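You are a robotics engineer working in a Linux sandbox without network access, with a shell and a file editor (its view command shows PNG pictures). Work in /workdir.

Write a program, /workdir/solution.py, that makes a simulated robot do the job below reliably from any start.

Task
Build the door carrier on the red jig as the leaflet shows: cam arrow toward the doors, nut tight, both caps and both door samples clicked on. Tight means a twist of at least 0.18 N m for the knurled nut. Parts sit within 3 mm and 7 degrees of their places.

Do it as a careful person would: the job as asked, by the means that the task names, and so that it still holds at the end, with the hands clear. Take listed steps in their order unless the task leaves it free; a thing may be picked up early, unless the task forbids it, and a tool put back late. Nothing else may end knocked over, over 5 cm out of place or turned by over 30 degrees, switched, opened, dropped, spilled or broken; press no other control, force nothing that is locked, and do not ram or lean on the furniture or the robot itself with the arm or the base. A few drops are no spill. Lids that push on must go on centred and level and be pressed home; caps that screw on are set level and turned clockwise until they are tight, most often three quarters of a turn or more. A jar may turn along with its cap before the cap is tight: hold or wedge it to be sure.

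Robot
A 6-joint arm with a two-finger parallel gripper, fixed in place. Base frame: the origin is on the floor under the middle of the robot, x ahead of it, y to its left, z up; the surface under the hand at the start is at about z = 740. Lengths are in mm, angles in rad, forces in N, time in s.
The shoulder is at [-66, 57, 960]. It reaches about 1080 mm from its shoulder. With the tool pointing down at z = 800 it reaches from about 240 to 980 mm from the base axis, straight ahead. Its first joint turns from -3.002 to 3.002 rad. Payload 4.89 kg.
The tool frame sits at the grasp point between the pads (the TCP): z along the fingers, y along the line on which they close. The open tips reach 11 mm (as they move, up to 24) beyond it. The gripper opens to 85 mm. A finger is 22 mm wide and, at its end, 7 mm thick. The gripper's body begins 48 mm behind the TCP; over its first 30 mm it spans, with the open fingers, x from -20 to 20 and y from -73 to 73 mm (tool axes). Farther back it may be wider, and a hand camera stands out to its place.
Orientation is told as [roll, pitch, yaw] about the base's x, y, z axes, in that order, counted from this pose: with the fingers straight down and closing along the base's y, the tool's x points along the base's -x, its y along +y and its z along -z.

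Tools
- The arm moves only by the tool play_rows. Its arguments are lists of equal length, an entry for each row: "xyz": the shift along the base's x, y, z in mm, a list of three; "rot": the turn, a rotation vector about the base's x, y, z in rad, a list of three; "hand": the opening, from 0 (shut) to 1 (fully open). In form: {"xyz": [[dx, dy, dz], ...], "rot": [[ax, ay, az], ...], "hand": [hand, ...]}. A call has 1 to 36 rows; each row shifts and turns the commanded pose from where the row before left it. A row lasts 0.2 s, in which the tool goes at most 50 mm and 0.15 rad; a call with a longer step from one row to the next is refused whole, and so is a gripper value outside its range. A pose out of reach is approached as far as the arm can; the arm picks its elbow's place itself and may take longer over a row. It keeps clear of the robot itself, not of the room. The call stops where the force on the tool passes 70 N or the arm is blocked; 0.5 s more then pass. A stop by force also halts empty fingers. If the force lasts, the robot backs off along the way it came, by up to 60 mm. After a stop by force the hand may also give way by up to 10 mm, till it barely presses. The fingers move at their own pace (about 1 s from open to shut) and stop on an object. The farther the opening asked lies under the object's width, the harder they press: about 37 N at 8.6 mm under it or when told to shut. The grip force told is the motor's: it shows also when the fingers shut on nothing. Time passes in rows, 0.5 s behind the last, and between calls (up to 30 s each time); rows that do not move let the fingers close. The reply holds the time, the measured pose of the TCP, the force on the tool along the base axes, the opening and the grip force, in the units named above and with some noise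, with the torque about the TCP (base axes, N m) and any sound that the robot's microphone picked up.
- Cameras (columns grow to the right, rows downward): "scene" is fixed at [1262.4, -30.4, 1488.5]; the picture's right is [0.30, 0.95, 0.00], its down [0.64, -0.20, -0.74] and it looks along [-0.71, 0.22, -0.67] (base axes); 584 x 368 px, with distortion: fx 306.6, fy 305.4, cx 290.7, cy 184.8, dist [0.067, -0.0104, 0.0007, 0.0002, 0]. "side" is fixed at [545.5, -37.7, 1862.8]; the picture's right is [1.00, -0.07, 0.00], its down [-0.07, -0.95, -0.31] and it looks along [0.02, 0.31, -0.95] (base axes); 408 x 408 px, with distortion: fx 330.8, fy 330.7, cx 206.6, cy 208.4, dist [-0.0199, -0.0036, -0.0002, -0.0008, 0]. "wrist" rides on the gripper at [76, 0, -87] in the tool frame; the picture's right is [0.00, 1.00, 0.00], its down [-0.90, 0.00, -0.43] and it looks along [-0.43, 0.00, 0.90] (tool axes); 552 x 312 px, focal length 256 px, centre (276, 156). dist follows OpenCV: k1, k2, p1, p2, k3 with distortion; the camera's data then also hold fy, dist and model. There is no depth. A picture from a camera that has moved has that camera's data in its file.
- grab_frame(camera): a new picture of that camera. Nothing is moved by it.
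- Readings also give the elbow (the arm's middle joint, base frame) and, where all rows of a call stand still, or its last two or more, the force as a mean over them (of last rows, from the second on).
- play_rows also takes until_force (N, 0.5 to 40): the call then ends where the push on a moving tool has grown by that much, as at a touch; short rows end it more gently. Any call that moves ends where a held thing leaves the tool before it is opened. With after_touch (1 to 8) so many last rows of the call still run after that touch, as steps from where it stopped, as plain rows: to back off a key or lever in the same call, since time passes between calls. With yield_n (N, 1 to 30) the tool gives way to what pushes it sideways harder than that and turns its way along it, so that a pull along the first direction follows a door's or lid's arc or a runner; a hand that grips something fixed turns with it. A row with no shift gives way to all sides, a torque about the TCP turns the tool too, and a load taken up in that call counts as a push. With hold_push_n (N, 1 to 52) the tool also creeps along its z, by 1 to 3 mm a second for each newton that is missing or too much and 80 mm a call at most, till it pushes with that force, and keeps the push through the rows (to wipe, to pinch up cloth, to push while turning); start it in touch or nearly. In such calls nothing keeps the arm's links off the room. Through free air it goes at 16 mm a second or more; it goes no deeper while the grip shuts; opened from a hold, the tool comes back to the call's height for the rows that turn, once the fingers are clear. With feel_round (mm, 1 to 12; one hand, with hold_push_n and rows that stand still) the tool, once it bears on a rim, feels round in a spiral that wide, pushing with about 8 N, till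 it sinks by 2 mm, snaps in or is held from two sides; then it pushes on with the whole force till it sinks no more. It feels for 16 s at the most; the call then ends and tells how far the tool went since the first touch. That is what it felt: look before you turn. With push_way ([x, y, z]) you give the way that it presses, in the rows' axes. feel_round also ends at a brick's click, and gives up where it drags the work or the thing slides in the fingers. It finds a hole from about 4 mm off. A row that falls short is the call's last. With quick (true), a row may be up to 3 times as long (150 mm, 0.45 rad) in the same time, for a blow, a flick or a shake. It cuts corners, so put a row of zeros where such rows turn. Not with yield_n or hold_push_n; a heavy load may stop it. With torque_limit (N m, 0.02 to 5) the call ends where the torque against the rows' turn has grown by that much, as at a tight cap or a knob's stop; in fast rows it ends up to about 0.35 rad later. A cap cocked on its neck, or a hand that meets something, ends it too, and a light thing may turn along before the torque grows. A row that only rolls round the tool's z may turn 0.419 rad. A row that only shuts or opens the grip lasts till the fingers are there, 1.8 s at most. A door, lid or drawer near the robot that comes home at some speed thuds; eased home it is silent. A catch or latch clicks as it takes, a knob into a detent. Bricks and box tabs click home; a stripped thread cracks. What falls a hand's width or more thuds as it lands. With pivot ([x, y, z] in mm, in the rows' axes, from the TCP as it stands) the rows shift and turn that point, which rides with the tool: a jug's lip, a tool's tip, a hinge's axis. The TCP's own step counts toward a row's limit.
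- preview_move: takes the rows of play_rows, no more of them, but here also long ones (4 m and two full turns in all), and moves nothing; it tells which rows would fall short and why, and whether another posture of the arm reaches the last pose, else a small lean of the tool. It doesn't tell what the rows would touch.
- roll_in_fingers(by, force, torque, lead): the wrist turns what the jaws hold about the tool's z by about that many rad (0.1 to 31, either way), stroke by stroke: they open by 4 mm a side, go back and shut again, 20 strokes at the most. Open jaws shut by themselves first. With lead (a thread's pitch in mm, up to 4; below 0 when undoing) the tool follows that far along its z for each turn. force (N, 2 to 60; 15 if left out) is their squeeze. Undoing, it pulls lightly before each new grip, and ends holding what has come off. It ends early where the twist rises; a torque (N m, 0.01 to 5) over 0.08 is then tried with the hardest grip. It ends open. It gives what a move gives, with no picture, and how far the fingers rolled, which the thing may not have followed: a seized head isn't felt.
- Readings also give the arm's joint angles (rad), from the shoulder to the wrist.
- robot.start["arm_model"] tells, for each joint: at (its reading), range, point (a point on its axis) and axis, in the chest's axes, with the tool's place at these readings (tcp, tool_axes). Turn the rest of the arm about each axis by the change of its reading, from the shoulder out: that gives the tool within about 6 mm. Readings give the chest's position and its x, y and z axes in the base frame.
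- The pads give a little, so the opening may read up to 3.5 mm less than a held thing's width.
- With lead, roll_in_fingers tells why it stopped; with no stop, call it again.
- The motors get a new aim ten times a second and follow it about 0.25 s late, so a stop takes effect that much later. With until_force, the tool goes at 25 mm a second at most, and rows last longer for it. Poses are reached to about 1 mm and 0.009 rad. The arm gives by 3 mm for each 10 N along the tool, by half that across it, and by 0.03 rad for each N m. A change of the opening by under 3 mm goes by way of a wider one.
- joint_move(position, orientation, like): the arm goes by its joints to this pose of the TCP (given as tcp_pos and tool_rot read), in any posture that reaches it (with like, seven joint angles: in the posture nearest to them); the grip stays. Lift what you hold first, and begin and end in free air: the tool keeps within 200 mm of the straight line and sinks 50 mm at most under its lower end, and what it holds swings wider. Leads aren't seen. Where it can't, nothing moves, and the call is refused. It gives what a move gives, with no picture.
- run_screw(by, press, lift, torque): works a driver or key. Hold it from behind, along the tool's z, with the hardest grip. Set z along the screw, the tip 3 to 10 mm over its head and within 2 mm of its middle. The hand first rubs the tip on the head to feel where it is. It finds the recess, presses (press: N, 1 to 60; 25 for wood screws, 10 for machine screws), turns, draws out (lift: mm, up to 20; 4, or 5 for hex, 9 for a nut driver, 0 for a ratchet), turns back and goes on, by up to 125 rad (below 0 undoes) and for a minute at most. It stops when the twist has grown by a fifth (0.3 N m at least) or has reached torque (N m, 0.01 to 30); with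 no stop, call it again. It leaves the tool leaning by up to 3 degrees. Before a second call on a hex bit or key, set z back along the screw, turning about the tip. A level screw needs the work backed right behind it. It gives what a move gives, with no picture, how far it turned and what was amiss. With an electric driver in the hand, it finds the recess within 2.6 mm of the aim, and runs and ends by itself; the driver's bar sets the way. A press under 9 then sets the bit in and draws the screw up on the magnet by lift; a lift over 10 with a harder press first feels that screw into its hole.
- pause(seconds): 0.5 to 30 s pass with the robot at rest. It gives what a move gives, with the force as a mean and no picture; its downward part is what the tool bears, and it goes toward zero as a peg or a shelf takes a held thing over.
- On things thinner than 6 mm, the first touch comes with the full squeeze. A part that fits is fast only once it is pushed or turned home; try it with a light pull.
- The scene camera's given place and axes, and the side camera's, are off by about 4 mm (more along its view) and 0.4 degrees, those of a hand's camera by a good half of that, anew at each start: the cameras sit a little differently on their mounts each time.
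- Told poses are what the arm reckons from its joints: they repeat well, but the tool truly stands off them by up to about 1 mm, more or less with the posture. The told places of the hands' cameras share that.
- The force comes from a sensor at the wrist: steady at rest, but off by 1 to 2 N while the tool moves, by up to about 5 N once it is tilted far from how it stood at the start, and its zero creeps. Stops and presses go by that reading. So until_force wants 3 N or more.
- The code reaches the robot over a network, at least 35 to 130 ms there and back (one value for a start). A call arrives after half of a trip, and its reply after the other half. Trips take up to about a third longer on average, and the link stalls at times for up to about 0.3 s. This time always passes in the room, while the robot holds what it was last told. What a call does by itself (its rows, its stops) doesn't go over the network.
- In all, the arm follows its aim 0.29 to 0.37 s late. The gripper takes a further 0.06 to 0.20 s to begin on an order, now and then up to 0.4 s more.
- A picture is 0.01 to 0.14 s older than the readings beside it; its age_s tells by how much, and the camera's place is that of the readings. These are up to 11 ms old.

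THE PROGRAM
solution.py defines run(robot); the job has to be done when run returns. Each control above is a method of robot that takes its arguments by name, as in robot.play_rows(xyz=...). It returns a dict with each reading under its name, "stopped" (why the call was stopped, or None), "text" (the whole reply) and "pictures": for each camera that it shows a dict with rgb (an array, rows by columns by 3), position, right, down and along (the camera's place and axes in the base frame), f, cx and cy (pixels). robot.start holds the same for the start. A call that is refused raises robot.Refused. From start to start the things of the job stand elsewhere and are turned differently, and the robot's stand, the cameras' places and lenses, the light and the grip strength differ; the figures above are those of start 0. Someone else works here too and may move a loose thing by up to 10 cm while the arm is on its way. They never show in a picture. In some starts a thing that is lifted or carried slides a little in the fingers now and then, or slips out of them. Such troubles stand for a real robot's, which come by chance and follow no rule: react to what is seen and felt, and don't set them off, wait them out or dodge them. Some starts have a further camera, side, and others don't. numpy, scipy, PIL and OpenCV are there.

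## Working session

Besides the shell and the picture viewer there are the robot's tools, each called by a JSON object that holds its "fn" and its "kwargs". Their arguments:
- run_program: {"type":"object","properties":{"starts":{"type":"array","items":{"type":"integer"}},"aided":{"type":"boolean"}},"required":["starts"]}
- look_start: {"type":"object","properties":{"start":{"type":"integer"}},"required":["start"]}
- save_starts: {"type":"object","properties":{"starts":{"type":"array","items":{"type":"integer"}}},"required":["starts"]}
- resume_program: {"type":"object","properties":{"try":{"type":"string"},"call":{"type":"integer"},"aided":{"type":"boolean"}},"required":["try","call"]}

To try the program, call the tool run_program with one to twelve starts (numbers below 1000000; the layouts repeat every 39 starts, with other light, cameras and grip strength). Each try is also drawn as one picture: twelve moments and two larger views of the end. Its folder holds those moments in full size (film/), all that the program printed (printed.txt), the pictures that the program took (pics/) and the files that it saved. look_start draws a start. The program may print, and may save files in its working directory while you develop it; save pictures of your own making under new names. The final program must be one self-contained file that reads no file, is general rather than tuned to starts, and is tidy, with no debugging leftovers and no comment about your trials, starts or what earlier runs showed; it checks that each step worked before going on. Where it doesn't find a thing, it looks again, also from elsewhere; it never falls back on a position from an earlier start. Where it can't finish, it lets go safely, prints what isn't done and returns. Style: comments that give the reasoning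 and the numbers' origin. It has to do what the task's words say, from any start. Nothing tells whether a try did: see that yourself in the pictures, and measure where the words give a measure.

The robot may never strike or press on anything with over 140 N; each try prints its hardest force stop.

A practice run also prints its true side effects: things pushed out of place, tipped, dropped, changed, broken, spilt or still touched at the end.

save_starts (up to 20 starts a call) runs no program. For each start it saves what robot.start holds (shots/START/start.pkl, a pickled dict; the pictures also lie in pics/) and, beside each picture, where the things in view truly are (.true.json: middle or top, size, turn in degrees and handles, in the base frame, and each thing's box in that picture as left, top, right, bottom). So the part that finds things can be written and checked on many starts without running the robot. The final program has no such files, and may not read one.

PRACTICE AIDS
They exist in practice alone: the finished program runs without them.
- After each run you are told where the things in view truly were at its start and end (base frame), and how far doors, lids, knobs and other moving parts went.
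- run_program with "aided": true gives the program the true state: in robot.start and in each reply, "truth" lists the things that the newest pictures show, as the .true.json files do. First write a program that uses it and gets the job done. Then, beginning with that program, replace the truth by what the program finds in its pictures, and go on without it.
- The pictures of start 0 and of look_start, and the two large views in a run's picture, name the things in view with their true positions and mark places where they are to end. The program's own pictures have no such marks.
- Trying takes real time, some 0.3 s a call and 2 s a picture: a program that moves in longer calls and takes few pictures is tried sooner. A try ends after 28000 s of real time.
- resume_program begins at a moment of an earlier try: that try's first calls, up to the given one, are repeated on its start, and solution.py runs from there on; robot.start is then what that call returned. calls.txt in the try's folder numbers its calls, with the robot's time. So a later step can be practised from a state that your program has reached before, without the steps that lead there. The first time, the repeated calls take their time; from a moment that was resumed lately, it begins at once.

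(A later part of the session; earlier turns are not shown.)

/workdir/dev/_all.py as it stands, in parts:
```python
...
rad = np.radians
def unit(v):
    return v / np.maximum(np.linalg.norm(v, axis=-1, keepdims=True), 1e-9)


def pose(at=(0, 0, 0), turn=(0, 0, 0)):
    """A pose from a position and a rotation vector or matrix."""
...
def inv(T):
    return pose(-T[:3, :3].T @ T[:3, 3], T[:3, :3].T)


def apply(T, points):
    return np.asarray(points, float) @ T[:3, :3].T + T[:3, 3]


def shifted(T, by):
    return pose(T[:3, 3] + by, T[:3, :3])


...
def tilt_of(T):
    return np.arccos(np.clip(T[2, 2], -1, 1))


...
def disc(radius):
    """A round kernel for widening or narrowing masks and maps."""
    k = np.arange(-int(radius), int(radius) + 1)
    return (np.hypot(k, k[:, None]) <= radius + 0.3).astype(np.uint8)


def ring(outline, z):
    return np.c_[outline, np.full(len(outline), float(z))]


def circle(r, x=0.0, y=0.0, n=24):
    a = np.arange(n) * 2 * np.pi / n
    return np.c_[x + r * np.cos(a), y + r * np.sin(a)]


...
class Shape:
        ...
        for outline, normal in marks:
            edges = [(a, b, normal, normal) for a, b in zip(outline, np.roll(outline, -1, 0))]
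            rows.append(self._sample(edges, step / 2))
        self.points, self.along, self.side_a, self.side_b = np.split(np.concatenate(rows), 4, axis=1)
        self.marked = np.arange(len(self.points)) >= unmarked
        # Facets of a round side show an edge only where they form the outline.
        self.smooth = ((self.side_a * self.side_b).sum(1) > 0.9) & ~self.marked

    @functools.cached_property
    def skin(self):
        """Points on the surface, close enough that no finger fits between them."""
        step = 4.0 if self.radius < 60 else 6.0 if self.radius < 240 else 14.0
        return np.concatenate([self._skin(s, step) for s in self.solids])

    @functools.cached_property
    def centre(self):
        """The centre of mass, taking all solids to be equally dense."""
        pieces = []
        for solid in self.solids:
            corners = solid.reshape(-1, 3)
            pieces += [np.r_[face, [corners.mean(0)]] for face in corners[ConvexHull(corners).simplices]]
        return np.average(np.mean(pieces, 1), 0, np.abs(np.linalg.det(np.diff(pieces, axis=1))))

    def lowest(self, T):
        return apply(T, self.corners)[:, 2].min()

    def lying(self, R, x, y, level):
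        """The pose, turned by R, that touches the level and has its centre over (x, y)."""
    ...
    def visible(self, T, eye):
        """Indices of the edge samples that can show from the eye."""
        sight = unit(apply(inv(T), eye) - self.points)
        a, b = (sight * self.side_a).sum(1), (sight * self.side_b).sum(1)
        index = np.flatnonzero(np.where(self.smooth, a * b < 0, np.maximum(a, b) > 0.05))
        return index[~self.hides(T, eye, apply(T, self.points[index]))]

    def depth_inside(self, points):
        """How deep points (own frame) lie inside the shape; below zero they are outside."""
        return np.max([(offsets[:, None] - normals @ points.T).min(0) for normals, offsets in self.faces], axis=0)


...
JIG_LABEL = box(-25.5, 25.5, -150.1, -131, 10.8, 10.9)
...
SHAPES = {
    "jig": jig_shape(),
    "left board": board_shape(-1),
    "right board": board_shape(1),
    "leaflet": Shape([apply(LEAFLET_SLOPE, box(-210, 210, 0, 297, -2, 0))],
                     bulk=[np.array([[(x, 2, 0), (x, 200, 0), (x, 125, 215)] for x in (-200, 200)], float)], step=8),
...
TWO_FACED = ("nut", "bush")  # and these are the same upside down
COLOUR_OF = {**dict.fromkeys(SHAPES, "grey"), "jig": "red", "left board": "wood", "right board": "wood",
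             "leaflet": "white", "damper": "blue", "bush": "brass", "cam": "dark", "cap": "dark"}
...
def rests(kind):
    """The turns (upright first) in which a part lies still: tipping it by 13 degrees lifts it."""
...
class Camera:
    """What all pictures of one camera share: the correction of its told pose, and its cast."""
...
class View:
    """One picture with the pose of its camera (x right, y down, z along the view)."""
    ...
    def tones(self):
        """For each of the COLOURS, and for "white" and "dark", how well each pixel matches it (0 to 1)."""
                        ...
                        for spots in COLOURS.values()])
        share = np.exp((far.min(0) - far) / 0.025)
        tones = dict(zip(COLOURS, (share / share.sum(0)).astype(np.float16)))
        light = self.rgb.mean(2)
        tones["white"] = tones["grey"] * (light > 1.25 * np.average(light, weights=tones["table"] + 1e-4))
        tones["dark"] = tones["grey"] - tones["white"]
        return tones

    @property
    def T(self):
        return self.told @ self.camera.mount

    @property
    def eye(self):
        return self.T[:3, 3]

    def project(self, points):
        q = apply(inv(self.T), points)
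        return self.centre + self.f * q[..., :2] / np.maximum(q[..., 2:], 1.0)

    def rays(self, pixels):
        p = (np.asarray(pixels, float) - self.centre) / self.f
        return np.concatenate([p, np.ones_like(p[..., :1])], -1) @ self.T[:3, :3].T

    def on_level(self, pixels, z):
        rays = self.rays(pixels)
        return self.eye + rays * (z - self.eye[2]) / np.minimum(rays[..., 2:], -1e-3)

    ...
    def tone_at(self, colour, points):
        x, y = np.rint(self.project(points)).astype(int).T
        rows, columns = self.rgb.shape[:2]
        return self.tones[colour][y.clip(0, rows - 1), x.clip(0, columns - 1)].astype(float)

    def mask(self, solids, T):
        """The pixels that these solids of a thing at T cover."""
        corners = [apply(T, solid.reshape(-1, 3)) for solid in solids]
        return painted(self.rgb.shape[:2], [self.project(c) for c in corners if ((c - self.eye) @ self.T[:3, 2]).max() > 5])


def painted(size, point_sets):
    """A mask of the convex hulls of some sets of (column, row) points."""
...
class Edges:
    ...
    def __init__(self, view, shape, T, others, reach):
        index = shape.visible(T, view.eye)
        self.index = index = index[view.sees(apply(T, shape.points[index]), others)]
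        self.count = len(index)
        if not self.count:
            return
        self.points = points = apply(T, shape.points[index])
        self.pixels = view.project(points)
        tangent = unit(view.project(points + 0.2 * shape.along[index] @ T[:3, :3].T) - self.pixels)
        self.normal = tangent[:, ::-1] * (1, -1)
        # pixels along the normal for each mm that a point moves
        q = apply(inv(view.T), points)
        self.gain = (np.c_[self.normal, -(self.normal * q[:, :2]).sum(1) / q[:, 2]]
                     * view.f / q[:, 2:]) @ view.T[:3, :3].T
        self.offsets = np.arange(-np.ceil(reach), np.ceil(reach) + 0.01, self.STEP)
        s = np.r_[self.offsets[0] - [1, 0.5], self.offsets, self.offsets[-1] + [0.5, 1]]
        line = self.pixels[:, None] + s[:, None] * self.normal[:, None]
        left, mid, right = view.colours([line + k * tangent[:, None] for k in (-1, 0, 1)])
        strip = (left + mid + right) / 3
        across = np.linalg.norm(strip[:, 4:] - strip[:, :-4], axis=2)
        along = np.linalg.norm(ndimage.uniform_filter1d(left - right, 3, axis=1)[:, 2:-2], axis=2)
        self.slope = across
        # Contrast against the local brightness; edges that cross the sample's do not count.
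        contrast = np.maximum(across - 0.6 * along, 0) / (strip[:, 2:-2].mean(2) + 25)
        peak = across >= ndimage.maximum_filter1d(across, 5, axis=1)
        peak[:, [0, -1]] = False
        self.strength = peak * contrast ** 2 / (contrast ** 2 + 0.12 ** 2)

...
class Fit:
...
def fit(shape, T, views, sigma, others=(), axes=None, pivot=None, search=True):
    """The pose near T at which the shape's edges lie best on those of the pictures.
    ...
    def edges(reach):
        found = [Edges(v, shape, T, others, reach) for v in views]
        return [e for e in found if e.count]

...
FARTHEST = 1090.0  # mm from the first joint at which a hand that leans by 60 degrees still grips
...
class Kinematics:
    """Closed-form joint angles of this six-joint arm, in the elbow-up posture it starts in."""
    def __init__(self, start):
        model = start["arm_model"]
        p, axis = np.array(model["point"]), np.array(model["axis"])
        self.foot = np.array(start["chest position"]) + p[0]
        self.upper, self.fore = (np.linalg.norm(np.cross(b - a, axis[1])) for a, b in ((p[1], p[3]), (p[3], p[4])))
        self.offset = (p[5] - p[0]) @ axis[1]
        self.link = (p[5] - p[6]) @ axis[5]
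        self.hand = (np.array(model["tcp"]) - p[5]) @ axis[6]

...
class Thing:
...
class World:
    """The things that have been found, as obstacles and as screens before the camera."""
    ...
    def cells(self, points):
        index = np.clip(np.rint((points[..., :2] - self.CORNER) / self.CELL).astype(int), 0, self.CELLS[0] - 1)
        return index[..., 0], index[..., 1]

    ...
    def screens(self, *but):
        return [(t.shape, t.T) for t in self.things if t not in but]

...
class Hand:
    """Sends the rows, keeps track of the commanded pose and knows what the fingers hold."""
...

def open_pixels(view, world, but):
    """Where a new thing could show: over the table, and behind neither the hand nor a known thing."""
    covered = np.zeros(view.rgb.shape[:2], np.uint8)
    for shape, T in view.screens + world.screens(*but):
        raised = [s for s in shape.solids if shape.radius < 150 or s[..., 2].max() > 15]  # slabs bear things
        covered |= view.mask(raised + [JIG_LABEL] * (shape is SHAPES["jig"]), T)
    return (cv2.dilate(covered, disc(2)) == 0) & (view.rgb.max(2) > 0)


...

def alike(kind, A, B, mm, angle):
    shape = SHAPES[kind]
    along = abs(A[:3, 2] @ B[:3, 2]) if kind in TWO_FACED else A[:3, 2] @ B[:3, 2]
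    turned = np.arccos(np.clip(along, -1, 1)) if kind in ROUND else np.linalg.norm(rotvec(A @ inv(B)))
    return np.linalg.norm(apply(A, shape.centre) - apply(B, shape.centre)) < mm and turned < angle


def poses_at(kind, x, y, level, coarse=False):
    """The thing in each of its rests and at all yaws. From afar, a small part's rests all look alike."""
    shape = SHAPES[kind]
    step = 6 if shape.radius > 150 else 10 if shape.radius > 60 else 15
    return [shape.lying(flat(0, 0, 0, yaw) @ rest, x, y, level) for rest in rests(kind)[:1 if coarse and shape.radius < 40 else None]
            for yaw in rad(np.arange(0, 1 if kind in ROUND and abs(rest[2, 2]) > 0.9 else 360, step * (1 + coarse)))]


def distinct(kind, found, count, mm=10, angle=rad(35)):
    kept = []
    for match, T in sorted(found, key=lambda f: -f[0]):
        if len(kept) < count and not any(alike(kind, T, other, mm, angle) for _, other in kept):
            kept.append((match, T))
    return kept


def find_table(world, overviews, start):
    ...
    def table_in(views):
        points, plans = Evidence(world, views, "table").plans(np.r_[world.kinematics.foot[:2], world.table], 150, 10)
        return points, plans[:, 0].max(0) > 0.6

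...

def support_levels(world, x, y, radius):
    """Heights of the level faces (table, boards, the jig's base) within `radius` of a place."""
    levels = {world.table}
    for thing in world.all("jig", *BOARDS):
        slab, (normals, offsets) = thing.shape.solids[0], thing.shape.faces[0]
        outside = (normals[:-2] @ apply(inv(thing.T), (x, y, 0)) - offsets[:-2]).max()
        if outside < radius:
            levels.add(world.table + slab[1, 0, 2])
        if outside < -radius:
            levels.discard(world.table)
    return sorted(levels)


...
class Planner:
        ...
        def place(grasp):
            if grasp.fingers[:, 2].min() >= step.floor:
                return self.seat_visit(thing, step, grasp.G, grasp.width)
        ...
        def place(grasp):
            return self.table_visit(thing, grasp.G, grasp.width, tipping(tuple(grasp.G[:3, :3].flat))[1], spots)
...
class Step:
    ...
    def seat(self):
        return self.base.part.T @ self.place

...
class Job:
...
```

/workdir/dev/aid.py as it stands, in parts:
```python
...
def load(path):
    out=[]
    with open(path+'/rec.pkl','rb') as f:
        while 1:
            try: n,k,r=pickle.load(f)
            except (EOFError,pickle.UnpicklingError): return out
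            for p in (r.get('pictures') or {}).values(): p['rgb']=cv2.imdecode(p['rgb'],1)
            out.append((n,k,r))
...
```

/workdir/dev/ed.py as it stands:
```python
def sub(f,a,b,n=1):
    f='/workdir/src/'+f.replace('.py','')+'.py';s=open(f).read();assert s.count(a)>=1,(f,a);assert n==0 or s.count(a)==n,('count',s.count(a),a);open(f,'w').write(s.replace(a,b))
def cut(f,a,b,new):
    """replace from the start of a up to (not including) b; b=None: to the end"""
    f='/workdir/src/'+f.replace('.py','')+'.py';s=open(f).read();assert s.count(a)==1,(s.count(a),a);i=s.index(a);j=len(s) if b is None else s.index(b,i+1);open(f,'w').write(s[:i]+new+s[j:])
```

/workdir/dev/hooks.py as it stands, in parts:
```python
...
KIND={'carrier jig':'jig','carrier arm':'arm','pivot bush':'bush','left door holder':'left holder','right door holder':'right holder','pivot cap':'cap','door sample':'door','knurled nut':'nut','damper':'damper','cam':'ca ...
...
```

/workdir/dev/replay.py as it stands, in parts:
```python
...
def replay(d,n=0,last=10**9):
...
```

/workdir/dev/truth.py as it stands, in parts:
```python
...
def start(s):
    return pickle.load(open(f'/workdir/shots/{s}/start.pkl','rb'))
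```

View /workdir/v/see.png

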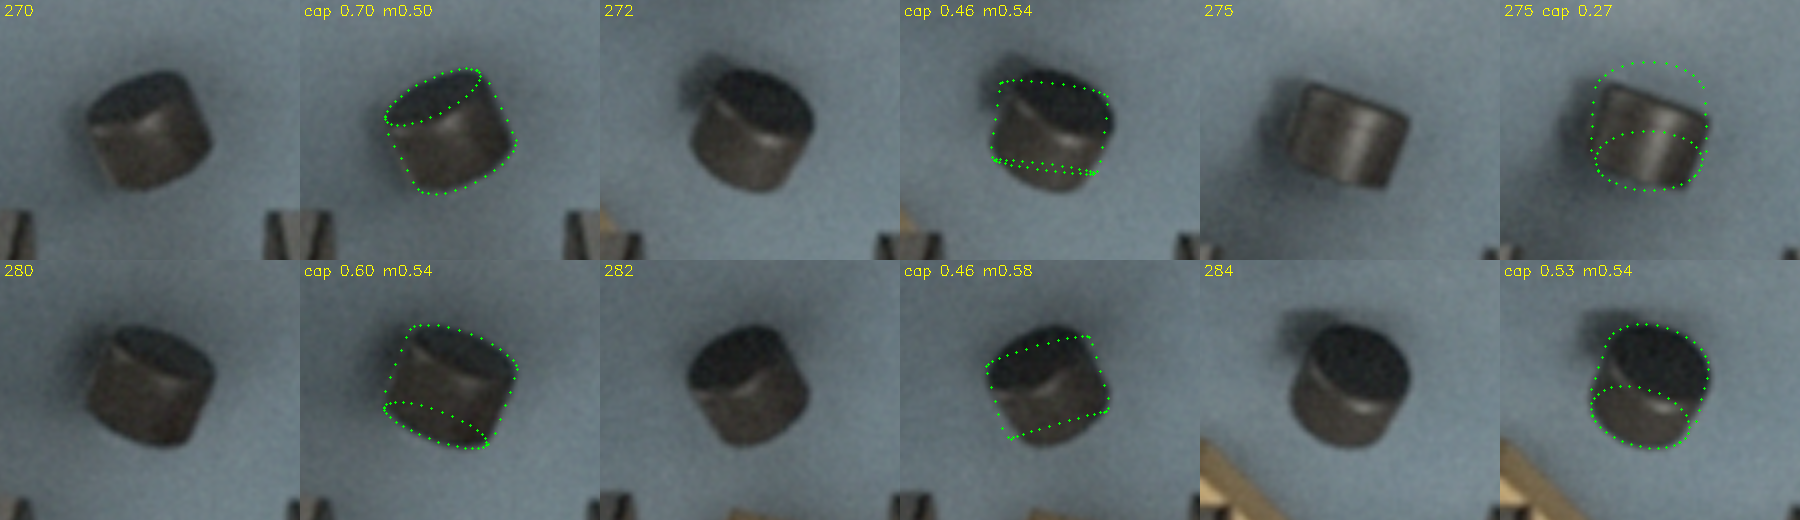

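```bash
cd /workdir; ls dev; for k in arm damper cam nut bush holder cap door; do n=$(cat runs/01[89]_*/log.txt runs/020_*/log.txt | grep -c "INSERTED.* $k"); f=$(cat runs/01[89]_*/log.txt runs/020_*/log.txt | grep -B1 "INSERTED.* $k" | grep -c "stopped in row 2"); echo $k $n feel $f; done; grep -h -B1 "INSERTED.* damper" runs/01[89]_*/log.txt runs/020_*/log.txt | grep -A1 "stopped in row 2" | grep INSERTED | cut -c1-120; cat dev/gripeval.py dev/aid.py; du -sh runs; df -h . | tail -1
```

```text
__pycache__
_all.py
aid.py
base.py
calls.py
ck
closetest.py
data.py
dbg.py
dims.py
dims2.py
drop.py
dry.py
dumpgrips.py
ed.py
exp1.py
exp2.py
exp3.py
exp4.py
exp5.py
exp6.py
exp7.py
fake.py
feas.py
fitjig.py
fitparts.py
fitsmall.py
geo.py
gripeval.py
grips.py
hooks.py
ja.py
ja2.py
ja3.py
ja4.py
lib.py
mk.sh
mkworlds.py
mount0.pkl
nocases.py
outline.py
replay.py
see.py
show.py
t1.py
t2.py
t3.py
t4.py
t5.py
t6.py
topview.py
truth.py
worlds.pkl
arm 53 feel 7
damper 59 feel 13
cam 25 feel 4
nut 23 feel 3
bush 42 feel 7
holder 42 feel 9
cap 40 feel 5
door 38 feel 0
104 244/48 INSERTED right damper True short 0.99 off [-1.4 -0.3 1.0]  F [0.8 1.1 1.5]
102 271/60 INSERTED right damper True short 2.68 off [0.8 0.9 2.7]  F [-18.8 -9.5 11.2]
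122 320/50 INSERTED left damper False short 3.54 off [0.1 1.3 3.5]  F [1.7 0.0 1.9]
105 261/54 INSERTED right damper False short 5.07 off [-4.0 -0.2 5.1]  F [-0.9 -0.6 0.8]
113 281/55 INSERTED right damper False short 4.88 off [-3.9 -0.4 4.9]  F [-0.6 -0.6 0.8]
123 326/55 INSERTED right damper False short 11.89 off [10.8 0.9 11.9]  F [1.9 2.9 6.9]
157 404/66 INSERTED right damper True short 0.42 off [-1.7 -0.3 0.4]  F [-1.2 -0.9 1.0]
210 532/80 INSERTED left damper True short 0.50 off [-1.1 0.2 0.5]  F [0.0 1.7 0.1]
130 291/58 INSERTED right damper True short -0.27 off [0.4 2.0 -0.3]  F [-0.2 -0.2 2.0]
150 333/61 INSERTED left damper True short -0.26 off [-1.3 -0.4 -0.3]  F [1.2 -0.2 2.7]
154 362/74 INSERTED left damper True short 0.53 off [0.6 -1.6 0.5]  F [1.7 -1.9 2.6]
124 304/61 INSERTED left damper True short 2.81 off [-1.5 -1.3 2.8]  F [0.0 -0.2 1.4]
106 276/67 INSERTED right damper True short -0.14 off [-0.9 0.7 -0.1]  F [0.6 0.8 1.5]
import lib,pickle,glob
from lib import *
cases=[c for f in sorted(glob.glob('/workdir/v/grips/*.pkl')) for c in pickle.load(open(f,'rb'))]
def view_of(c):
    cam=Camera();cam.mount=c['mount'];cam.cast=c['cast'];T=c['told']
    return View(dict(rgb=c['rgb'],f=c['f'],cx=276.,cy=156.,position=T[:3,3],right=T[:3,0],down=T[:3,1],along=T[:3,2]),cam,c['opening'])
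for c in cases:
    if c['truth'] is None: continue
    sh=SHAPES[c['kind']];v=view_of(c);others=[(SHAPES[k],T) for k,T in c['others']];H=c['H']
    pivot=apply(c['G'],(0,0,tip_reach(c['width'])-4));cl=H[:3,1];down=unit(-Z+cl*cl[2]);axes=np.array([np.cross(cl,down),cl,down]).T
    still=fit(sh,c['T'],[v],[.3,.3,.3,.003,.003,.003],others,axes=axes,pivot=pivot);e=Edges(v,sh,still.T,(),1)
    err=lambda T:c['truth']['centre']-apply(T,sh.middle)
    out=[]
    for s in (1,2,4):
        f=fit(sh,shifted(c['T'],1.5*s*down),[v],[.5*s,.2,1.2*s,.004,.05*s,.004],others,axes=axes,pivot=pivot)
        m=v.project(apply(f.T,sh.points[e.index]))-e.pixels;px=np.percentile(np.abs((m*e.normal).sum(1)),95)
        out.append((f.score,px,(apply(f.T,sh.centre)-apply(c['T'],sh.centre))[2],np.degrees(np.linalg.norm(rotvec(f.T@inv(c['T'])))),err(f.T)))
    b=max(out,key=lambda o:o[0])
    if b[0]>1.1*still.score and b[1]>1.8 or np.linalg.norm(err(c['T']))>2.3: print(c['run'][4:],c['n'],c['kind'],'%.2f'%still.score,err(c['T']).round(1),'| %.2f px %.1f dz %.1f rot %.1f'%b[:4],b[4].round(1),'tilt',c['truth']['tilt'])
"""development only: truth as Things, and a recording wrapper round the robot"""
from lib import *
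import pickle,time,zlib,traceback
KIND={'carrier jig':'jig','carrier arm':'arm','pivot bush':'bush','left door holder':'left holder','right door holder':'right holder','pivot cap':'cap','door sample':'door','knurled nut':'nut','damper':'damper','cam':'cam','leaflet':'leaflet'}
def thing_of(t):
    k=KIND.get(t['name'])
    if not k: return None
    sh=SHAPES[k];yaw=rad(t['yaw']+{'left holder':-90,'right holder':-90,'cam':-90}.get(k,0))
    return Thing(k,flat(*t['centre'],yaw)@flat(*-sh.middle))
def true_things(T):
    out=[x for x in map(thing_of,T) if x]
    for x in list(out):
        if 'holder' in x.kind:
            s=1 if x.kind[0]=='r' else -1
            out.append(Thing(x.kind.split()[0]+' board',x.T@inv(flat(69*s,-125,12,rad(90)))))
    return out
class Rec:
    def __init__(s,robot):
        s._r=robot;s.start=robot.start;s.Refused=robot.Refused;s.f=open('rec.pkl','wb');s._log('start',{},robot.start);s.n=0
    def _log(s,name,k,r):
        r=dict(r)
        if r.get('pictures'): r['pictures']={c:{**p,'rgb':cv2.imencode('.png',p['rgb'])[1]} for c,p in r['pictures'].items()}
        pickle.dump((name,k,r),s.f);s.f.flush()
    def __getattr__(s,name):
        def f(**k):
            r=getattr(s._r,name)(**k);s.n+=1;s._log(name,k,r);return r
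        return f
def load(path):
    out=[]
    with open(path+'/rec.pkl','rb') as f:
        while 1:
            try: n,k,r=pickle.load(f)
            except (EOFError,pickle.UnpicklingError): return out
            for p in (r.get('pictures') or {}).values(): p['rgb']=cv2.imdecode(p['rgb'],1)
            out.append((n,k,r))
def layout(st):
    """the saved truth of the layout that this start shows"""
    import truth as tr
    T=st['truth'];key=lambda t:(t['name'],)+tuple(t['centre'])
    best=max(range(39),key=lambda s:sum(any(t['name']==u['name'] and np.abs(np.subtract(t['centre'],u['centre'])).max()<3 for u in T) for t in tr.truth(s)))
    return best,tr.truth(best)
def guess_leaflet(W):
    b=[t.T for t in W.all('left board','right board')];c=(b[0][:3,3]+b[1][:3,3])/2
    yaw=rad(45)*round((yaw_of(b[0])+yaw_of(b[1]))/2/rad(45))
    return flat(*c,yaw)
def true_world(st):
    s,T=layout(st);K=Kinematics(st);W=World(K);W.things=true_things(T);B=guess_leaflet(W);best=None
    import truth as tr
    vs=[View(p) for c,p in tr.start(s)['pictures'].items() if c!='wrist']
    for dy in (200,240,280):
      for dx in (-60,0,60):
        for a in (-6,6):
            f=fit(SHAPES['leaflet'],B@flat(dx,dy,0,rad(a)),vs,[18,15,0,0,0,.06])
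            if best is None or f.score>best.score: best=f
    W.things.append(Thing('leaflet',best.T));W.set_outline(apply(B,ring(rect(-600,600,-200,560),0)))
    return s,W
2.3G	runs
/dev/vda        252G  4.0G   78G   5% /
```

```bash
cd /workdir/dev; cp -r ../src ../src_020; cat > cases.py <<'E'
"""cases.py RUN...: replay, and dump the inputs of locate / spot / seated with the truth -> v/cases/RUN.pkl"""
import sys,lib,hooks,replay,pickle,os,io,contextlib
from lib import *
run=sys.argv[1];out=[];pics={}
pic=Hand.picture
def picture(h):
    v=pic(h);v.n=hooks.S.robot.n;v.opening=h.opening;v.truth=hooks.S.robot.truth;return v
Hand.picture=picture
def snap(what,W,views,but=(),**k):
    for v in views:
        pics[v.n]=dict(rgb=cv2.imencode('.png',v.rgb)[1],told=v.told,f=v.f,opening=v.opening,truth=v.truth)
    cam=views[0].camera
    out.append(dict(what=what,n=hooks.S.robot.n,views=[v.n for v in views],mount=cam.mount.copy(),cast=cam.cast.copy(),
        things=[(t.kind,t.T.copy(),t.built,t in but) for t in W.things],**k))
fl,fs,fe=lib.locate,lib.spot,Job.seated
def locate(W,views,thing,*a,**k):
    if isinstance(thing,str): kind=thing;thing=a[3][0];reach=a[2];r=lambda:fl(W,views,kind,*a)
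    else: reach=a[0];r=lambda:fl(W,views,thing,*a,**k)
    snap('locate',W,views,[thing],kind=thing.kind,reach=reach);return r()
def spot(W,views,kind,centre,*a):
    snap('spot',W,views,kind=kind,centre=np.array(centre));return fs(W,views,kind,centre,*a)
def seated(j,step,thing,views,*a):
    snap('seated',j.world,views,[thing],kind=thing.kind,seat=step.seat());return fe(j,step,thing,views,*a)
lib.locate,lib.spot,Job.seated=locate,spot,seated
with contextlib.redirect_stdout(io.StringIO()) as f: job=replay.replay(run)
os.makedirs('/workdir/v/cases',exist_ok=True)
pickle.dump(dict(run=run,cases=out,pics=pics,top=job.world.top.astype(np.float16),start={k:job.hand.robot.start[k] for k in('arm_model','chest position')}),open('/workdir/v/cases/%s.pkl'%run,'wb'))
print(run,len(out),f.getvalue().strip().split('\n')[-1])
E
export OMP_NUM_THREADS=1 OPENBLAS_NUM_THREADS=1; ls ../runs | grep ^020_ | timeout 570 xargs -P2 -n1 python cases.py
```

```text
020_start18 49 The door carrier is built.
020_start10 60 The door carrier is built.
020_start22 40 The door carrier is built.
020_start24 47 The door carrier is built.
020_start31 42 The door carrier is built.
020_start32 55 The door carrier is built.
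020_start46 48 The door carrier is built.
020_start58 41 The door carrier is built.
020_start55 97 The door carrier is built.
020_start76 46 The door carrier is built.
```

```bash
cd /workdir/dev; export OMP_NUM_THREADS=1 OPENBLAS_NUM_THREADS=1; printf "020_start66\n020_start86\n" | timeout 570 xargs -P2 -n1 python cases.py; cat ed.py; cat drop.py | head -50; grep -n "Evidence\|locate(\|spot(\|candidates(\|support_levels\|open_pixels" ../src/*.py | grep -v "^../src/e_find"
```

```text
020_start86 113 The door carrier is built.
020_start66 145 Giving up: the nut did not work out in 8 attempts. Not done: nut, right bush, left bush, right holder, left holder, right cap, left cap, right door, left door.
def sub(f,a,b,n=1):
    f='/workdir/src/'+f.replace('.py','')+'.py';s=open(f).read();assert s.count(a)>=1,(f,a);assert n==0 or s.count(a)==n,('count',s.count(a),a);open(f,'w').write(s.replace(a,b))
def cut(f,a,b,new):
    """replace from the start of a up to (not including) b; b=None: to the end"""
    f='/workdir/src/'+f.replace('.py','')+'.py';s=open(f).read();assert s.count(a)==1,(s.count(a),a);i=s.index(a);j=len(s) if b is None else s.index(b,i+1);open(f,'w').write(s[:i]+new+s[j:])
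"""drop.py seed n: dropped parts in the dry harness"""
from dry import *
import dry,signal
def case(seed):
    rng=np.random.default_rng(seed);s=int(rng.integers(39));k=int(rng.integers(14));r,j=setup(s);W=j.world
    for t in W.things: t.doubtful=False
    sh=j.planner.push(j.steps[-1:])
    for st in j.steps[:k]:
        t=min(W.loose(st.kind),key=lambda t:np.linalg.norm(t.middle-st.seat()[:3,3]));t.T=st.seat();t.built=True;st.part=t
    st=j.steps[k];t=min(W.loose(st.kind),key=lambda t:np.linalg.norm(t.middle-st.seat()[:3,3]));a,b=t.middle,st.seat()[:3,3]
    for o in W.loose(st.kind):
        if o is not t: o.built=True
    R=rests(t.kind);ri=0 if rng.random()<.3 else int(rng.integers(len(R)))
    for _ in range(300):
        x,y,_=a+rng.random()*(b-a)+rng.normal(size=3)*40
        lv=support_levels(W,x,y,t.shape.radius/2)[-1];T=t.shape.lying(flat(0,0,0,rng.random()*7)@R[ri],x,y,lv+.3)
        if W.top[W.cells(T[:3,3])]>30 and all(gap_between(t.shape,T,o)>0 and gap_between(o.shape,o.T,Thing(t.kind,T))>0 for o in W.things if o is not t and np.linalg.norm(o.middle-T[:3,3])<o.shape.radius+200): break
    t.T=shifted(T,-.3*Z);t.level=True
    r.T=j.hand.T=j.hand.aim=shifted(pose(a,DOWN),Z*(1000-a[2]))
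    while not W.kinematics.reaches(r.T): r.T=j.hand.T=j.hand.aim=shifted(r.T,-20*unit(r.T[:3,3]*(1,1,0)))
    return r,j,st,t,'%d L%d %s up%s'%(seed,s,st.name,R[ri][2,:3].round(1))
if __name__=='__main__':
  for seed in (range(int(sys.argv[1]),int(sys.argv[2])) if len(sys.argv)==3 and int(sys.argv[2])>int(sys.argv[1])+1 and 0 else eval(sys.argv[1])):
    OUT.clear();t0=time.time();r,j,st,t,name=case(seed)
    try: j.put_on(st)
    except Trouble as e: OUT.append('TROUBLE %s'%e)
    except Exception: OUT.append(traceback.format_exc()[-500:])
    print(name,'; '.join(OUT[:9]),OUT[-1] if len(OUT)>9 else '',r.worst or '','| cpu%d'%(time.time()-t0),flush=True)
../src/f_scout.py:23:        red = Evidence(world, [View(p) for p in start["pictures"].values()], "red").blobs(Z * world.table, 1100, 130, 1)
../src/f_scout.py:147:            found = locate(self.world, views, thing.kind, x, y, 14 if found else 26, [thing])
../src/f_scout.py:160:            for T in spot(self.world, views, kind, centre, 900):
```

```bash
cd /workdir/dev; export OMP_NUM_THREADS=1 OPENBLAS_NUM_THREADS=1; cat > ev.py <<'E'
"""shared by the offline evaluations on dumped cases"""
import sys,lib,pickle,glob,time
from lib import *
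from hooks import KIND
def runs(pat):
    for f in sorted(x for p in pat.split(',') for x in glob.glob('/workdir/v/cases/%s.pkl'%p)): yield pickle.load(open(f,'rb'))
def setup(R,c):
    cam=Camera();cam.mount=c['mount'];cam.cast=c['cast'];views=[]
    for n in c['views']:
        p=R['pics'][n];T=p['told']
        v=View(dict(rgb=cv2.imdecode(p['rgb'],1),f=p['f'],cx=276.,cy=156.,position=T[:3,3],right=T[:3,0],down=T[:3,1],along=T[:3,2]),cam,p['opening']);v.truth=p['truth'];v.n=n;views.append(v)
    W=World(Kinematics(R['start']));W.top=R['top'].astype(np.float32);own=None
    for k,T,b,but in c['things']:
        t=Thing(k,T);t.built=b;W.things.append(t)
        if but: own=t
    return W,views,own
def truths(views,kind): return [x for v in views[::-1] for x in v.truth if KIND.get(x['name'])==kind]
def nearest(views,kind,T):
    m=apply(T,SHAPES[kind].middle);c=truths(views,kind)
    if not c: return np.ones(3)*999,None
    x=min(c,key=lambda x:np.linalg.norm(x['centre']-m));return x['centre']-m,x
def inspections(R):
    L=[c for c in R['cases'] if c['what']=='locate'];out=[]
    for c in L:
        if len(c['views'])==1: out.append([c,c])
        else: out[-1][1]=c
    return out
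E
cat > evloc.py <<'E'
from ev import *
import inspect as I
new='thing' in I.signature(locate).parameters
for R in runs(sys.argv[1]):
    for a,b in inspections(R):
        if len(sys.argv)>2 and a['kind'] not in sys.argv[2] and str(a['n']) not in sys.argv[2].split(','): continue
        W,views,_=setup(R,b);W,_,t=setup(R,a);f=None;t0=time.time();real=np.linalg.norm(nearest(views,t.kind,t.T)[0][:2])<35+t.shape.radius/2;s=''
        for k in range(1,len(views)+1):
            x,y,_=apply(t.T,t.shape.centre)
            f=locate(W,views[:k],t,14 if f else 26) if new else locate(W,views[:k],t.kind,x,y,14 if f else 26,[t])
            if not f: s+=' | None';break
            t.T,t.level=f.T,f.level;e,x=nearest(views,t.kind,f.T)
            s+=' | s%.2f m%.2f ld%.1f L%d t%3.0f'%(f.score,f.match,min(f.lead,9),f.level,np.degrees(tilt_of(f.T)))+(' e%.1f'%np.linalg.norm(e) if real else '')
        print(R['run'][:3]+'_'+R['run'][9:],a['n'],a['kind'].replace(' ','_'),'REAL t%s z%.0f'%(x['tilt'],x['centre'][2]) if real and f else 'REAL' if real else 'false',s,'cpu%.1f'%(time.time()-t0),flush=True)
E
(python evloc.py '020_start[1-4]*' > ../v/loc_old_a.txt & python evloc.py '020_start[5-9]*' > ../v/loc_old_b.txt; wait); cat ../v/loc_old_?.txt > ../v/loc_old.txt; grep -c REAL ../v/loc_old.txt; grep -c false ../v/loc_old.txt; awk '{s+=substr($NF,4)} END {print s}' ../v/loc_old.txt
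```

```text
138
62
350.5
```

```bash
cd /workdir/dev; export OMP_NUM_THREADS=1 OPENBLAS_NUM_THREADS=1; python - <<'E'
from ed import *
sub('a_geometry','''    def lowest(self, T):''','''    @functools.cached_property
    def ledges(self):
        """(height, outline) of the level top faces, 20 mm wide or more, on which a part can come to lie."""
        found = []
        for corners in (solid.reshape(-1, 3) for solid in self.solids):
            top = corners[corners[:, 2] > corners[:, 2].max() - 0.1].astype(np.float32)
            outline = cv2.convexHull(top[:, :2].copy())
            if min(cv2.minAreaRect(outline)[1]) > 20:
                found.append((float(top[0, 2]), outline))
        return found

    def lowest(self, T):''')
sub('c_vision','''    @property
    def T(self):''','''    @functools.cached_property
    def grain(self):
        """Two maps of the edges: their strength (0 to 1) times cos and sin of twice their normal's angle."""
        smooth = cv2.GaussianBlur(self.levels, (0, 0), 1)
        dy, dx = np.gradient(smooth, axis=(0, 1))
        xx, yy, xy = ((a * b).sum(2) for a, b in ((dx, dx), (dy, dy), (dx, dy)))
        return np.array([xx - yy, 2 * xy]) / (xx + yy + (0.045 * (smooth.mean(2) + 25)) ** 2)

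    @property
    def T(self):''')
sub('c_vision','''    def rays(self, pixels):''','''    def trace(self, shape, T, index):
        """Where these edge samples of a shape at T show, and their normals in the picture."""
        points = apply(T, shape.points[index])
        pixels = self.project(points)
        tangent = unit(self.project(points + 0.2 * shape.along[index] @ T[:3, :3].T) - pixels)
        return pixels, tangent[:, ::-1] * (1, -1)

    def rays(self, pixels):''')
sub('c_vision','''        self.pixels = view.project(points)
        tangent = unit(view.project(points + 0.2 * shape.along[index] @ T[:3, :3].T) - self.pixels)
        self.normal = tangent[:, ::-1] * (1, -1)
''','''        self.pixels, self.normal = view.trace(shape, T, index)
        tangent = self.normal[:, ::-1] * (-1, 1)
''')
cut('e_find','def open_pixels','def alike','''SLAB = 12.0  # the boards and the jig's base are no higher; what lies on them is sought along with the table


def correlate(plan, stencil):
    return cv2.matchTemplate(plan, stencil, cv2.TM_CCORR)


class Evidence:
    """Where some views show one colour, and where edges, drawn on level grids as if seen from above."""

    def __init__(self, world, views, colour, but=()):
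        self.world, self.views, self.colour, self.but = world, views, colour, but
        self.open_pixels = functools.lru_cache(None)(self.open_pixels)

    def open_pixels(self, view, height):
        """Where a new thing that lies so high over the table could show, hidden by nothing known."""
        world, level = self.world, self.world.table + height
        covered = np.zeros(view.rgb.shape[:2], np.uint8)
        for shape, T in view.screens + world.screens(*self.but):
            solids = [s for s in shape.solids if apply(T, s)[..., 2].max() > level + 3 or height == SLAB and shape.radius < 150]
            covered |= view.mask(solids + [JIG_LABEL] * (shape is SHAPES["jig"] and height == SLAB), T)
        known = (cv2.dilate(covered, disc(2)) == 0) & (view.rgb.max(2) > 0)
        if self.colour in ("grey", "dark", "wood"):  # beyond the table's edge, the room has these colours
            rows, columns = np.indices(known.shape)
            known &= world.top[world.cells(view.on_level(np.dstack([columns, rows]), level - SLAB))] > 8
        return known

    def plans(self, centre, cells, cell, height=0.0):
        """Grid points (rows along y), and five grids for each view and a thing that lies so high:
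        it could show, the colour shows, the colour shows where nothing known stands, the two of the edges."""
        steps = np.arange(-cells, cells + 1) * cell
        points = centre + np.stack([*np.meshgrid(steps, steps), np.zeros((len(steps),) * 2)], -1)
        plans = []
        for view in self.views:
            known, bare = (self.open_pixels(view, h) for h in (max(SLAB, 4 * round(height / 4)), SLAB))
            tone, pixels = view.tones[self.colour], view.project(points).astype(np.float32)
            plans.append([cv2.remap(m.astype(np.float32), pixels, None, cv2.INTER_LINEAR)
                          for m in (known, tone * known, tone * bare, *view.grain * known)])
        return points, np.array(plans)

    def blobs(self, centre, reach, radius, count):
        """The likeliest middles, best first, of patches of about that radius on the table."""
        cell = np.clip(radius / 5, 3, 8)
        points, plans = self.plans(centre, int(reach / cell), cell)
        known, coloured = plans[:, :2].sum(0)
        plan = coloured / (known + 0.3) * (self.world.top[self.world.cells(points)] > -10)
        patch = (cv2.GaussianBlur(plan, (0, 0), 0.6 * radius / cell)
                 - 0.8 * cv2.GaussianBlur(plan, (0, 0), 1.5 * radius / cell))
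        peaks = (patch >= ndimage.maximum_filter(patch, int(1.4 * radius / cell) | 1)) & (patch > 0.04)
        return points[peaks][np.argsort(-patch[peaks])[:count]]

    @staticmethod
    def colour_stencils(kind, T, eye, centre, cells, cell):
        """A thing's coloured outline on a grid as seen from the eye, and a rim round it, each summing to 1."""
        def outline(solids):
            rays = [apply(T, s.reshape(-1, 3)) - eye for s in solids]
            on_grid = [eye + r * (centre[2] - eye[2]) / np.minimum(r[:, 2:], -1) for r in rays]
            return painted((2 * cells + 1,) * 2, [(p - centre)[:, :2] / cell + cells for p in on_grid])
        solids = SHAPES[kind].solids
        inner = outline(solids) > outline(solids[1:2] if kind in ("jig", "damper") else [])  # plate and rod are grey
        rim = cv2.dilate(inner.astype(np.uint8), disc(4)) > inner
        return [(m / max(m.sum(), 1)).astype(np.float32) for m in (inner, rim)]

    @staticmethod
    def edge_stencils(shape, T, view, centre, cells, cell):
        """A shape's visible edges on a grid, as the view's grain would show them."""
        pixels, normals = view.trace(shape, T, shape.visible(T, view.eye))
        x, y = np.clip(np.rint((view.on_level(pixels, centre[2]) - centre)[:, :2] / cell) + cells, 0, 2 * cells).astype(int).T
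        stencils = np.zeros((2 * cells + 1,) * 2, np.complex64)
        np.add.at(stencils, (y, x), (normals @ (1, 1j)) ** 2 / max(len(x), 1))
        return stencils.real.copy(), stencils.imag.copy()

    def match(self, kind, T):
        """Near 1 where the views show just this outline in this colour, 0 where they show none of it."""
        return self.search(kind, [T], 0)[0][0]

    def search(self, kind, poses, reach):
        """(match, pose), best first, for some poses, each shifted level by up to `reach` to suit best.

        For small parts the edges count too: a round outline does not tell their turn, nor colour
        their place on a thing of the same colour.
        """
        shape = SHAPES[kind]
        centre = np.mean([apply(T, shape.middle) for T in poses], axis=0)
        pixel = min(np.linalg.norm(v.eye - centre) / v.f for v in self.views)
        cell = np.clip(max(shape.radius / 22, 1.2 * pixel), 0.8, 6)
        own, free, fine = int(1.5 * shape.radius / cell) + 5, int(reach / cell), reach and shape.radius < 40
        plans = self.plans(centre, own + free, cell, shape.lowest(poses[0]) - self.world.table)[1]
        shown = [(view, plan) for view, plan in zip(self.views, plans) if plan[0].mean() > 0.1]
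        found = []
        for T in poses if shown else ():
            votes, lines, voters = 0, 0, 0.3
            for view, (known, coloured, astray, *grain) in shown:
                inner, rim = self.colour_stencils(kind, T, view.eye, centre, own, cell)
                votes += correlate(coloured, inner) - 0.7 * correlate(astray, rim)
                voters += correlate(known, inner)
                if fine:
                    lines += sum(map(correlate, grain, self.edge_stencils(shape, T, view, centre, own, cell)))
            _, best, _, (x, y) = cv2.minMaxLoc(votes / voters * (np.maximum(0.25 + 1.5 * lines / voters, 0) if fine else 1))
            found.append((best, shifted(T, np.array([x - free, y - free, 0]) * cell)))
        return sorted(found, key=lambda f: -f[0]) or [(0.0, poses[0])]


''')
sub('e_find','return points, plans[:, 0].max(0) > 0.6','return points, plans[:, 1].max(0) > 0.6')
cut('e_find','def support_levels',None,'''def ledges(world, but):
    """(level, outline) of the faces of upright things on which a part can lie."""
    return [(round(thing.T[2, 3] + z, 1), apply(thing.T, ring(outline[:, 0], z))[:, :2].astype(np.float32))
            for thing in world.things if thing not in but and tilt_of(thing.T) < 0.03 for z, outline in thing.shape.ledges]


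def support_levels(world, ledges, x, y, radius):
    """Heights of the table and of the ledges within `radius` of a place."""
    inside = [(level, cv2.pointPolygonTest(outline, (float(x), float(y)), True)) for level, outline in ledges]
    covered = any(depth > radius and level <= world.table + SLAB for level, depth in inside)
    return sorted({level for level, depth in inside if depth > -radius} | (set() if covered else {world.table}))


def candidates(evidence, ledges, kind, x, y, reach, coarse=False, levels=None):
    """(match, pose) of a part in each way of lying near a place, on a face that is there to bear it."""
    world, shape, found = evidence.world, SHAPES[kind], []
    for level in levels or support_levels(world, ledges, x, y, shape.radius / 2 + reach):
        found += [(match, T) for match, T in evidence.search(kind, poses_at(kind, x, y, level, coarse), reach)
                  if level in support_levels(world, ledges, *apply(T, shape.middle)[:2], shape.radius / 2)]
    return found


def tipped(world, ledges, kind, T):
    """Poses like T, but leaning on something, toward all sides."""
    shape = SHAPES[kind]
    x, y, _ = apply(T, shape.centre)
    level = min([z for z in support_levels(world, ledges, x, y, shape.radius) if z > shape.lowest(T) - 15] + [shape.lowest(T)])
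    angles = (19, 38, 57) if shape.radius < 25 else (13, 26) if shape.radius < 60 else (10,)
    return [shape.lying(pose(turn=np.r_[axis, 0]) @ T, x, y, level)
            for angle in angles for axis in circle(rad(angle), n=8 if angle < 20 else 12)]


def propped(world, thing, T):
    """Whether a part at T would have another thing to lean on."""
    points = apply(T, thing.shape.skin)
    points = points[points[:, 2] > points[:, 2].min() + 4]
    return any(t.shape.depth_inside(apply(inv(t.T), points)).max() > -3 for t in world.things if t is not thing)


def locate(world, views, thing, reach):
    """The best fit of a loose part near where it is thought to be, in whatever way it lies.

    Its .match tells how well its colour suits, its .lead by what factor it beats other ways of lying.
    """
    kind, shape, others, faces = thing.kind, thing.shape, world.screens(thing), ledges(world, [thing])
    evidence = Evidence(world, views, COLOUR_OF[kind], [thing])
    fits = []

    def attempt(T, level):
        sigma = [2, 2, 0, 0, 0, 0.1] if level else [1.5, 1.5, 2, 0.12, 0.12, 0.12]
        result = fit(shape, T, views, sigma, others, pivot=shape.centre)
        result.level, result.match = level, evidence.match(kind, result.T)
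        result.borne = level or propped(world, thing, result.T)
        # Edges that show speak for a pose, missing ones against it. A free fit always finds a few more.
        result.rating = max(result.count * (result.score - 0.3), 1) * result.match * (1 if level else 0.85 if result.borne else 0.6)
        if kind == "damper":  # only its low rod tells which side is up
            rod_points = apply(result.T, np.linspace((28, 0, 4.8), (37, 0, 4.8), 8))
            result.rating *= 1 + np.mean([v.tone_at("grey", rod_points) for v in views])
        fits.append(result)
        fits.sort(key=lambda f: -f.rating)

    found = candidates(evidence, faces, kind, *apply(thing.T, shape.centre)[:2], reach)
    lying = [f for rest in rests(kind) for f in distinct(kind, [f for f in found if f[1][2, :3] @ rest[2, :3] > 0.99], 3, 6)]
    lying.sort(key=lambda f: -f[0])
    leaning = [f for _, T in lying[:3] + [f for f in lying[3:] if tilt_of(f[1]) < 0.1][:2]
               for f in evidence.search(kind, tipped(world, faces, kind, T), 8)]
    least = 0.65 * max([match for match, _ in lying + leaning] + [0.15])
    for match, T in lying:
        if match > least:
            attempt(T, True)
    for T in [thing.T] + [f.T for f in fits[:2]] + [T for match, T in distinct(kind, leaning, 6, 4, rad(22)) if match > least]:
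        attempt(T, False)
    for result in fits[:2]:
        attempt(result.T, result.level)
    best = next((f for f in fits if f.level and alike(kind, f.T, fits[0].T, 2.5, rad(7))), fits[0])
    best.lead = fits[0].rating / max([f.rating for f in fits if not alike(kind, f.T, best.T, 6, rad(25))] + [1e-3])
    if kind in TWO_FACED and best.T[2, 2] < 0:
        best.T = best.T @ pose(2 * shape.centre, X * np.pi)
    return best


def spot(world, views, kind, centre, fallen):
    """Rough poses, likeliest first, of loose parts of a kind that the world does not know yet.

    One that has fallen may also lie high up on the things near the centre.
    """
    shape, evidence = SHAPES[kind], Evidence(world, views, COLOUR_OF[kind])
    size, faces = np.sort(np.ptp(shape.corners, axis=0)), ledges(world, ())
    slabs = [face for face in faces if face[0] <= world.table + SLAB]
    found = []
    for x, y, _ in evidence.blobs(np.r_[centre[:2], world.table + SLAB], 900, np.sqrt(size[1] * size[2]) / 2, 6):
        if np.hypot(*(world.kinematics.foot[:2] - (x, y))) < FARTHEST:
            found += candidates(evidence, slabs, kind, x, y, 8 + size[2] / 4, coarse=True)
    for level, outline in faces if fallen else ():
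        middle, radius = cv2.minEnclosingCircle(outline)
        if level > world.table + SLAB and np.linalg.norm(middle - centre[:2]) < 300:
            found += candidates(evidence, faces, kind, *middle, radius, True, [level])
    found = [(match, fit(shape, T, views, [2, 2, 0, 0, 0, 0.15], world.screens()))
             for match, T in distinct(kind, found, 6, 0.8 * size[1:].mean(), 2 * np.pi) if match > 0.12]
    return [(match, seen) for match, seen in sorted(found, key=lambda f: -f[0] - 0.5 * f[1].score)]
''')
E
sed -i "s/ld%.1f L%d t%3.0f'%(f.score,f.match,min(f.lead,9),f.level,/ld%.1f L%d t%3.0f'%(f.score,f.match,min(f.lead,9),f.level+getattr(f,'borne',0),/" evloc.py
python evloc.py 020_start32,020_start66 cap,nut | cut -c1-190 | head -50
```

```text
020_32 24 nut REAL t0 z747  | s0.78 m0.61 ld9.0 L2 t  0 e1.1 | s0.68 m0.66 ld9.0 L2 t  0 e1.0 cpu1.8
020_32 48 cap REAL t180 z747  | s0.76 m0.58 ld1.5 L2 t180 e0.9 | s0.77 m0.61 ld1.8 L2 t180 e0.9 cpu1.8
020_32 52 cap REAL t0 z747  | s0.80 m0.56 ld2.5 L2 t  0 e0.2 | s0.70 m0.61 ld3.3 L2 t  0 e0.4 cpu1.6
020_32 270 cap REAL t90 z750  | s0.66 m0.49 ld1.9 L2 t 90 e0.3 | s0.70 m0.54 ld1.7 L2 t 90 e0.4 cpu1.6
020_32 280 cap REAL t90 z750  | s0.68 m0.53 ld1.6 L2 t 90 e0.5 | s0.68 m0.57 ld1.7 L2 t 90 e0.3 | s0.72 m0.56 ld1.9 L2 t 90 e0.4 cpu3.2
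020_32 292 cap REAL t90 z750  | s0.68 m0.54 ld1.3 L2 t 90 e0.2 | s0.70 m0.60 ld1.5 L2 t 90 e0.4 cpu1.8
020_32 309 cap REAL t180 z747  | s0.70 m0.61 ld1.3 L2 t180 e1.4 | s0.73 m0.61 ld1.7 L2 t180 e1.2 cpu1.6
020_32 327 cap REAL t89 z750  | s0.57 m0.54 ld1.2 L2 t 90 e0.4 | s0.62 m0.54 ld1.4 L2 t 90 e0.5 | s0.65 m0.56 ld1.3 L2 t 90 e0.7 | s0.66 m0.58 ld1.4 L2 t 90 e0.6 cpu5.7
020_32 349 cap REAL t0 z747  | s0.81 m0.57 ld2.1 L2 t  0 e1.0 | s0.82 m0.60 ld2.4 L2 t  0 e1.0 cpu1.6
020_66 24 nut REAL t0 z759  | s0.66 m0.55 ld4.0 L2 t  0 e0.6 | s0.65 m0.56 ld9.0 L2 t  0 e0.6 cpu1.7
020_66 45 cap REAL t0 z747  | s0.83 m0.60 ld1.8 L2 t  0 e0.8 | s0.79 m0.66 ld1.9 L2 t  0 e0.6 cpu1.6
020_66 49 cap REAL t90 z750  | s0.54 m0.59 ld1.0 L2 t 90 e1.3 | s0.68 m0.62 ld1.3 L2 t 90 e0.9 | s0.69 m0.68 ld1.5 L2 t 90 e0.7 cpu4.4
020_66 201 nut false  | s0.39 m0.41 ld6.2 L1 t 69 | s0.41 m0.42 ld9.0 L1 t 68 cpu1.1
020_66 208 nut false  | s0.37 m0.43 ld1.0 L1 t 69 | s0.46 m0.43 ld9.0 L1 t 70 cpu0.9
020_66 220 nut false  | s0.30 m0.30 ld9.0 L1 t 88 | s0.62 m0.59 ld9.0 L2 t  0 cpu2.6
020_66 228 nut false  | s0.20 m0.49 ld1.1 L2 t 90 cpu1.1
020_66 232 nut false  | s0.48 m0.39 ld9.0 L1 t 68 cpu0.4
020_66 240 nut false  | s0.45 m0.46 ld1.8 L1 t 71 | s0.47 m0.45 ld2.6 L1 t 74 cpu1.3
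020_66 245 nut false  | s0.48 m0.43 ld1.6 L1 t 69 | s0.46 m0.42 ld1.2 L1 t 68 cpu1.6
020_66 250 nut false  | s0.45 m0.38 ld1.0 L1 t 67 | s0.32 m0.11 ld1.1 L1 t 88 cpu1.8
020_66 256 nut REAL t0 z791  | s0.64 m0.41 ld1.8 L0 t  5 e5.7 cpu0.9
020_66 262 nut REAL t0 z791  | s0.83 m0.32 ld1.7 L2 t  0 e1.0 cpu1.1
020_66 272 nut REAL t0 z791  | s0.71 m0.26 ld2.6 L1 t 15 e29.1 | s0.69 m0.59 ld9.0 L2 t  0 e1.3 cpu2.8
020_66 288 nut false  | s0.43 m0.44 ld9.0 L1 t 69 | s0.30 m0.31 ld1.1 L1 t 68 cpu1.4
020_66 298 nut false  | s0.48 m0.38 ld9.0 L1 t 67 cpu0.5
020_66 322 nut false  | s0.51 m0.17 ld2.9 L1 t 53 | s0.28 m0.27 ld1.1 L2 t 90 cpu1.3
020_66 330 nut REAL t0 z791  | s0.63 m0.43 ld4.2 L2 t  0 e1.1 cpu1.1
020_66 332 nut false  | s0.34 m0.66 ld1.6 L2 t  0 cpu1.3
020_66 340 nut REAL t0 z791  | s0.77 m0.49 ld5.0 L2 t  0 e1.2 cpu1.1
020_66 371 nut false  | s0.45 m0.50 ld9.0 L1 t 73 | s0.39 m0.47 ld9.0 L1 t 77 cpu1.2
020_66 375 nut false  | s0.39 m0.44 ld6.4 L1 t 72 | s0.40 m0.41 ld9.0 L1 t 72 cpu1.0
020_66 380 nut false  | s0.45 m0.45 ld2.4 L1 t 70 cpu0.5
020_66 396 nut REAL t0 z791  | s0.67 m0.43 ld8.6 L2 t  0 e1.1 cpu1.2
020_66 412 nut false  | s0.50 m0.36 ld9.0 L1 t 67 cpu0.4
```

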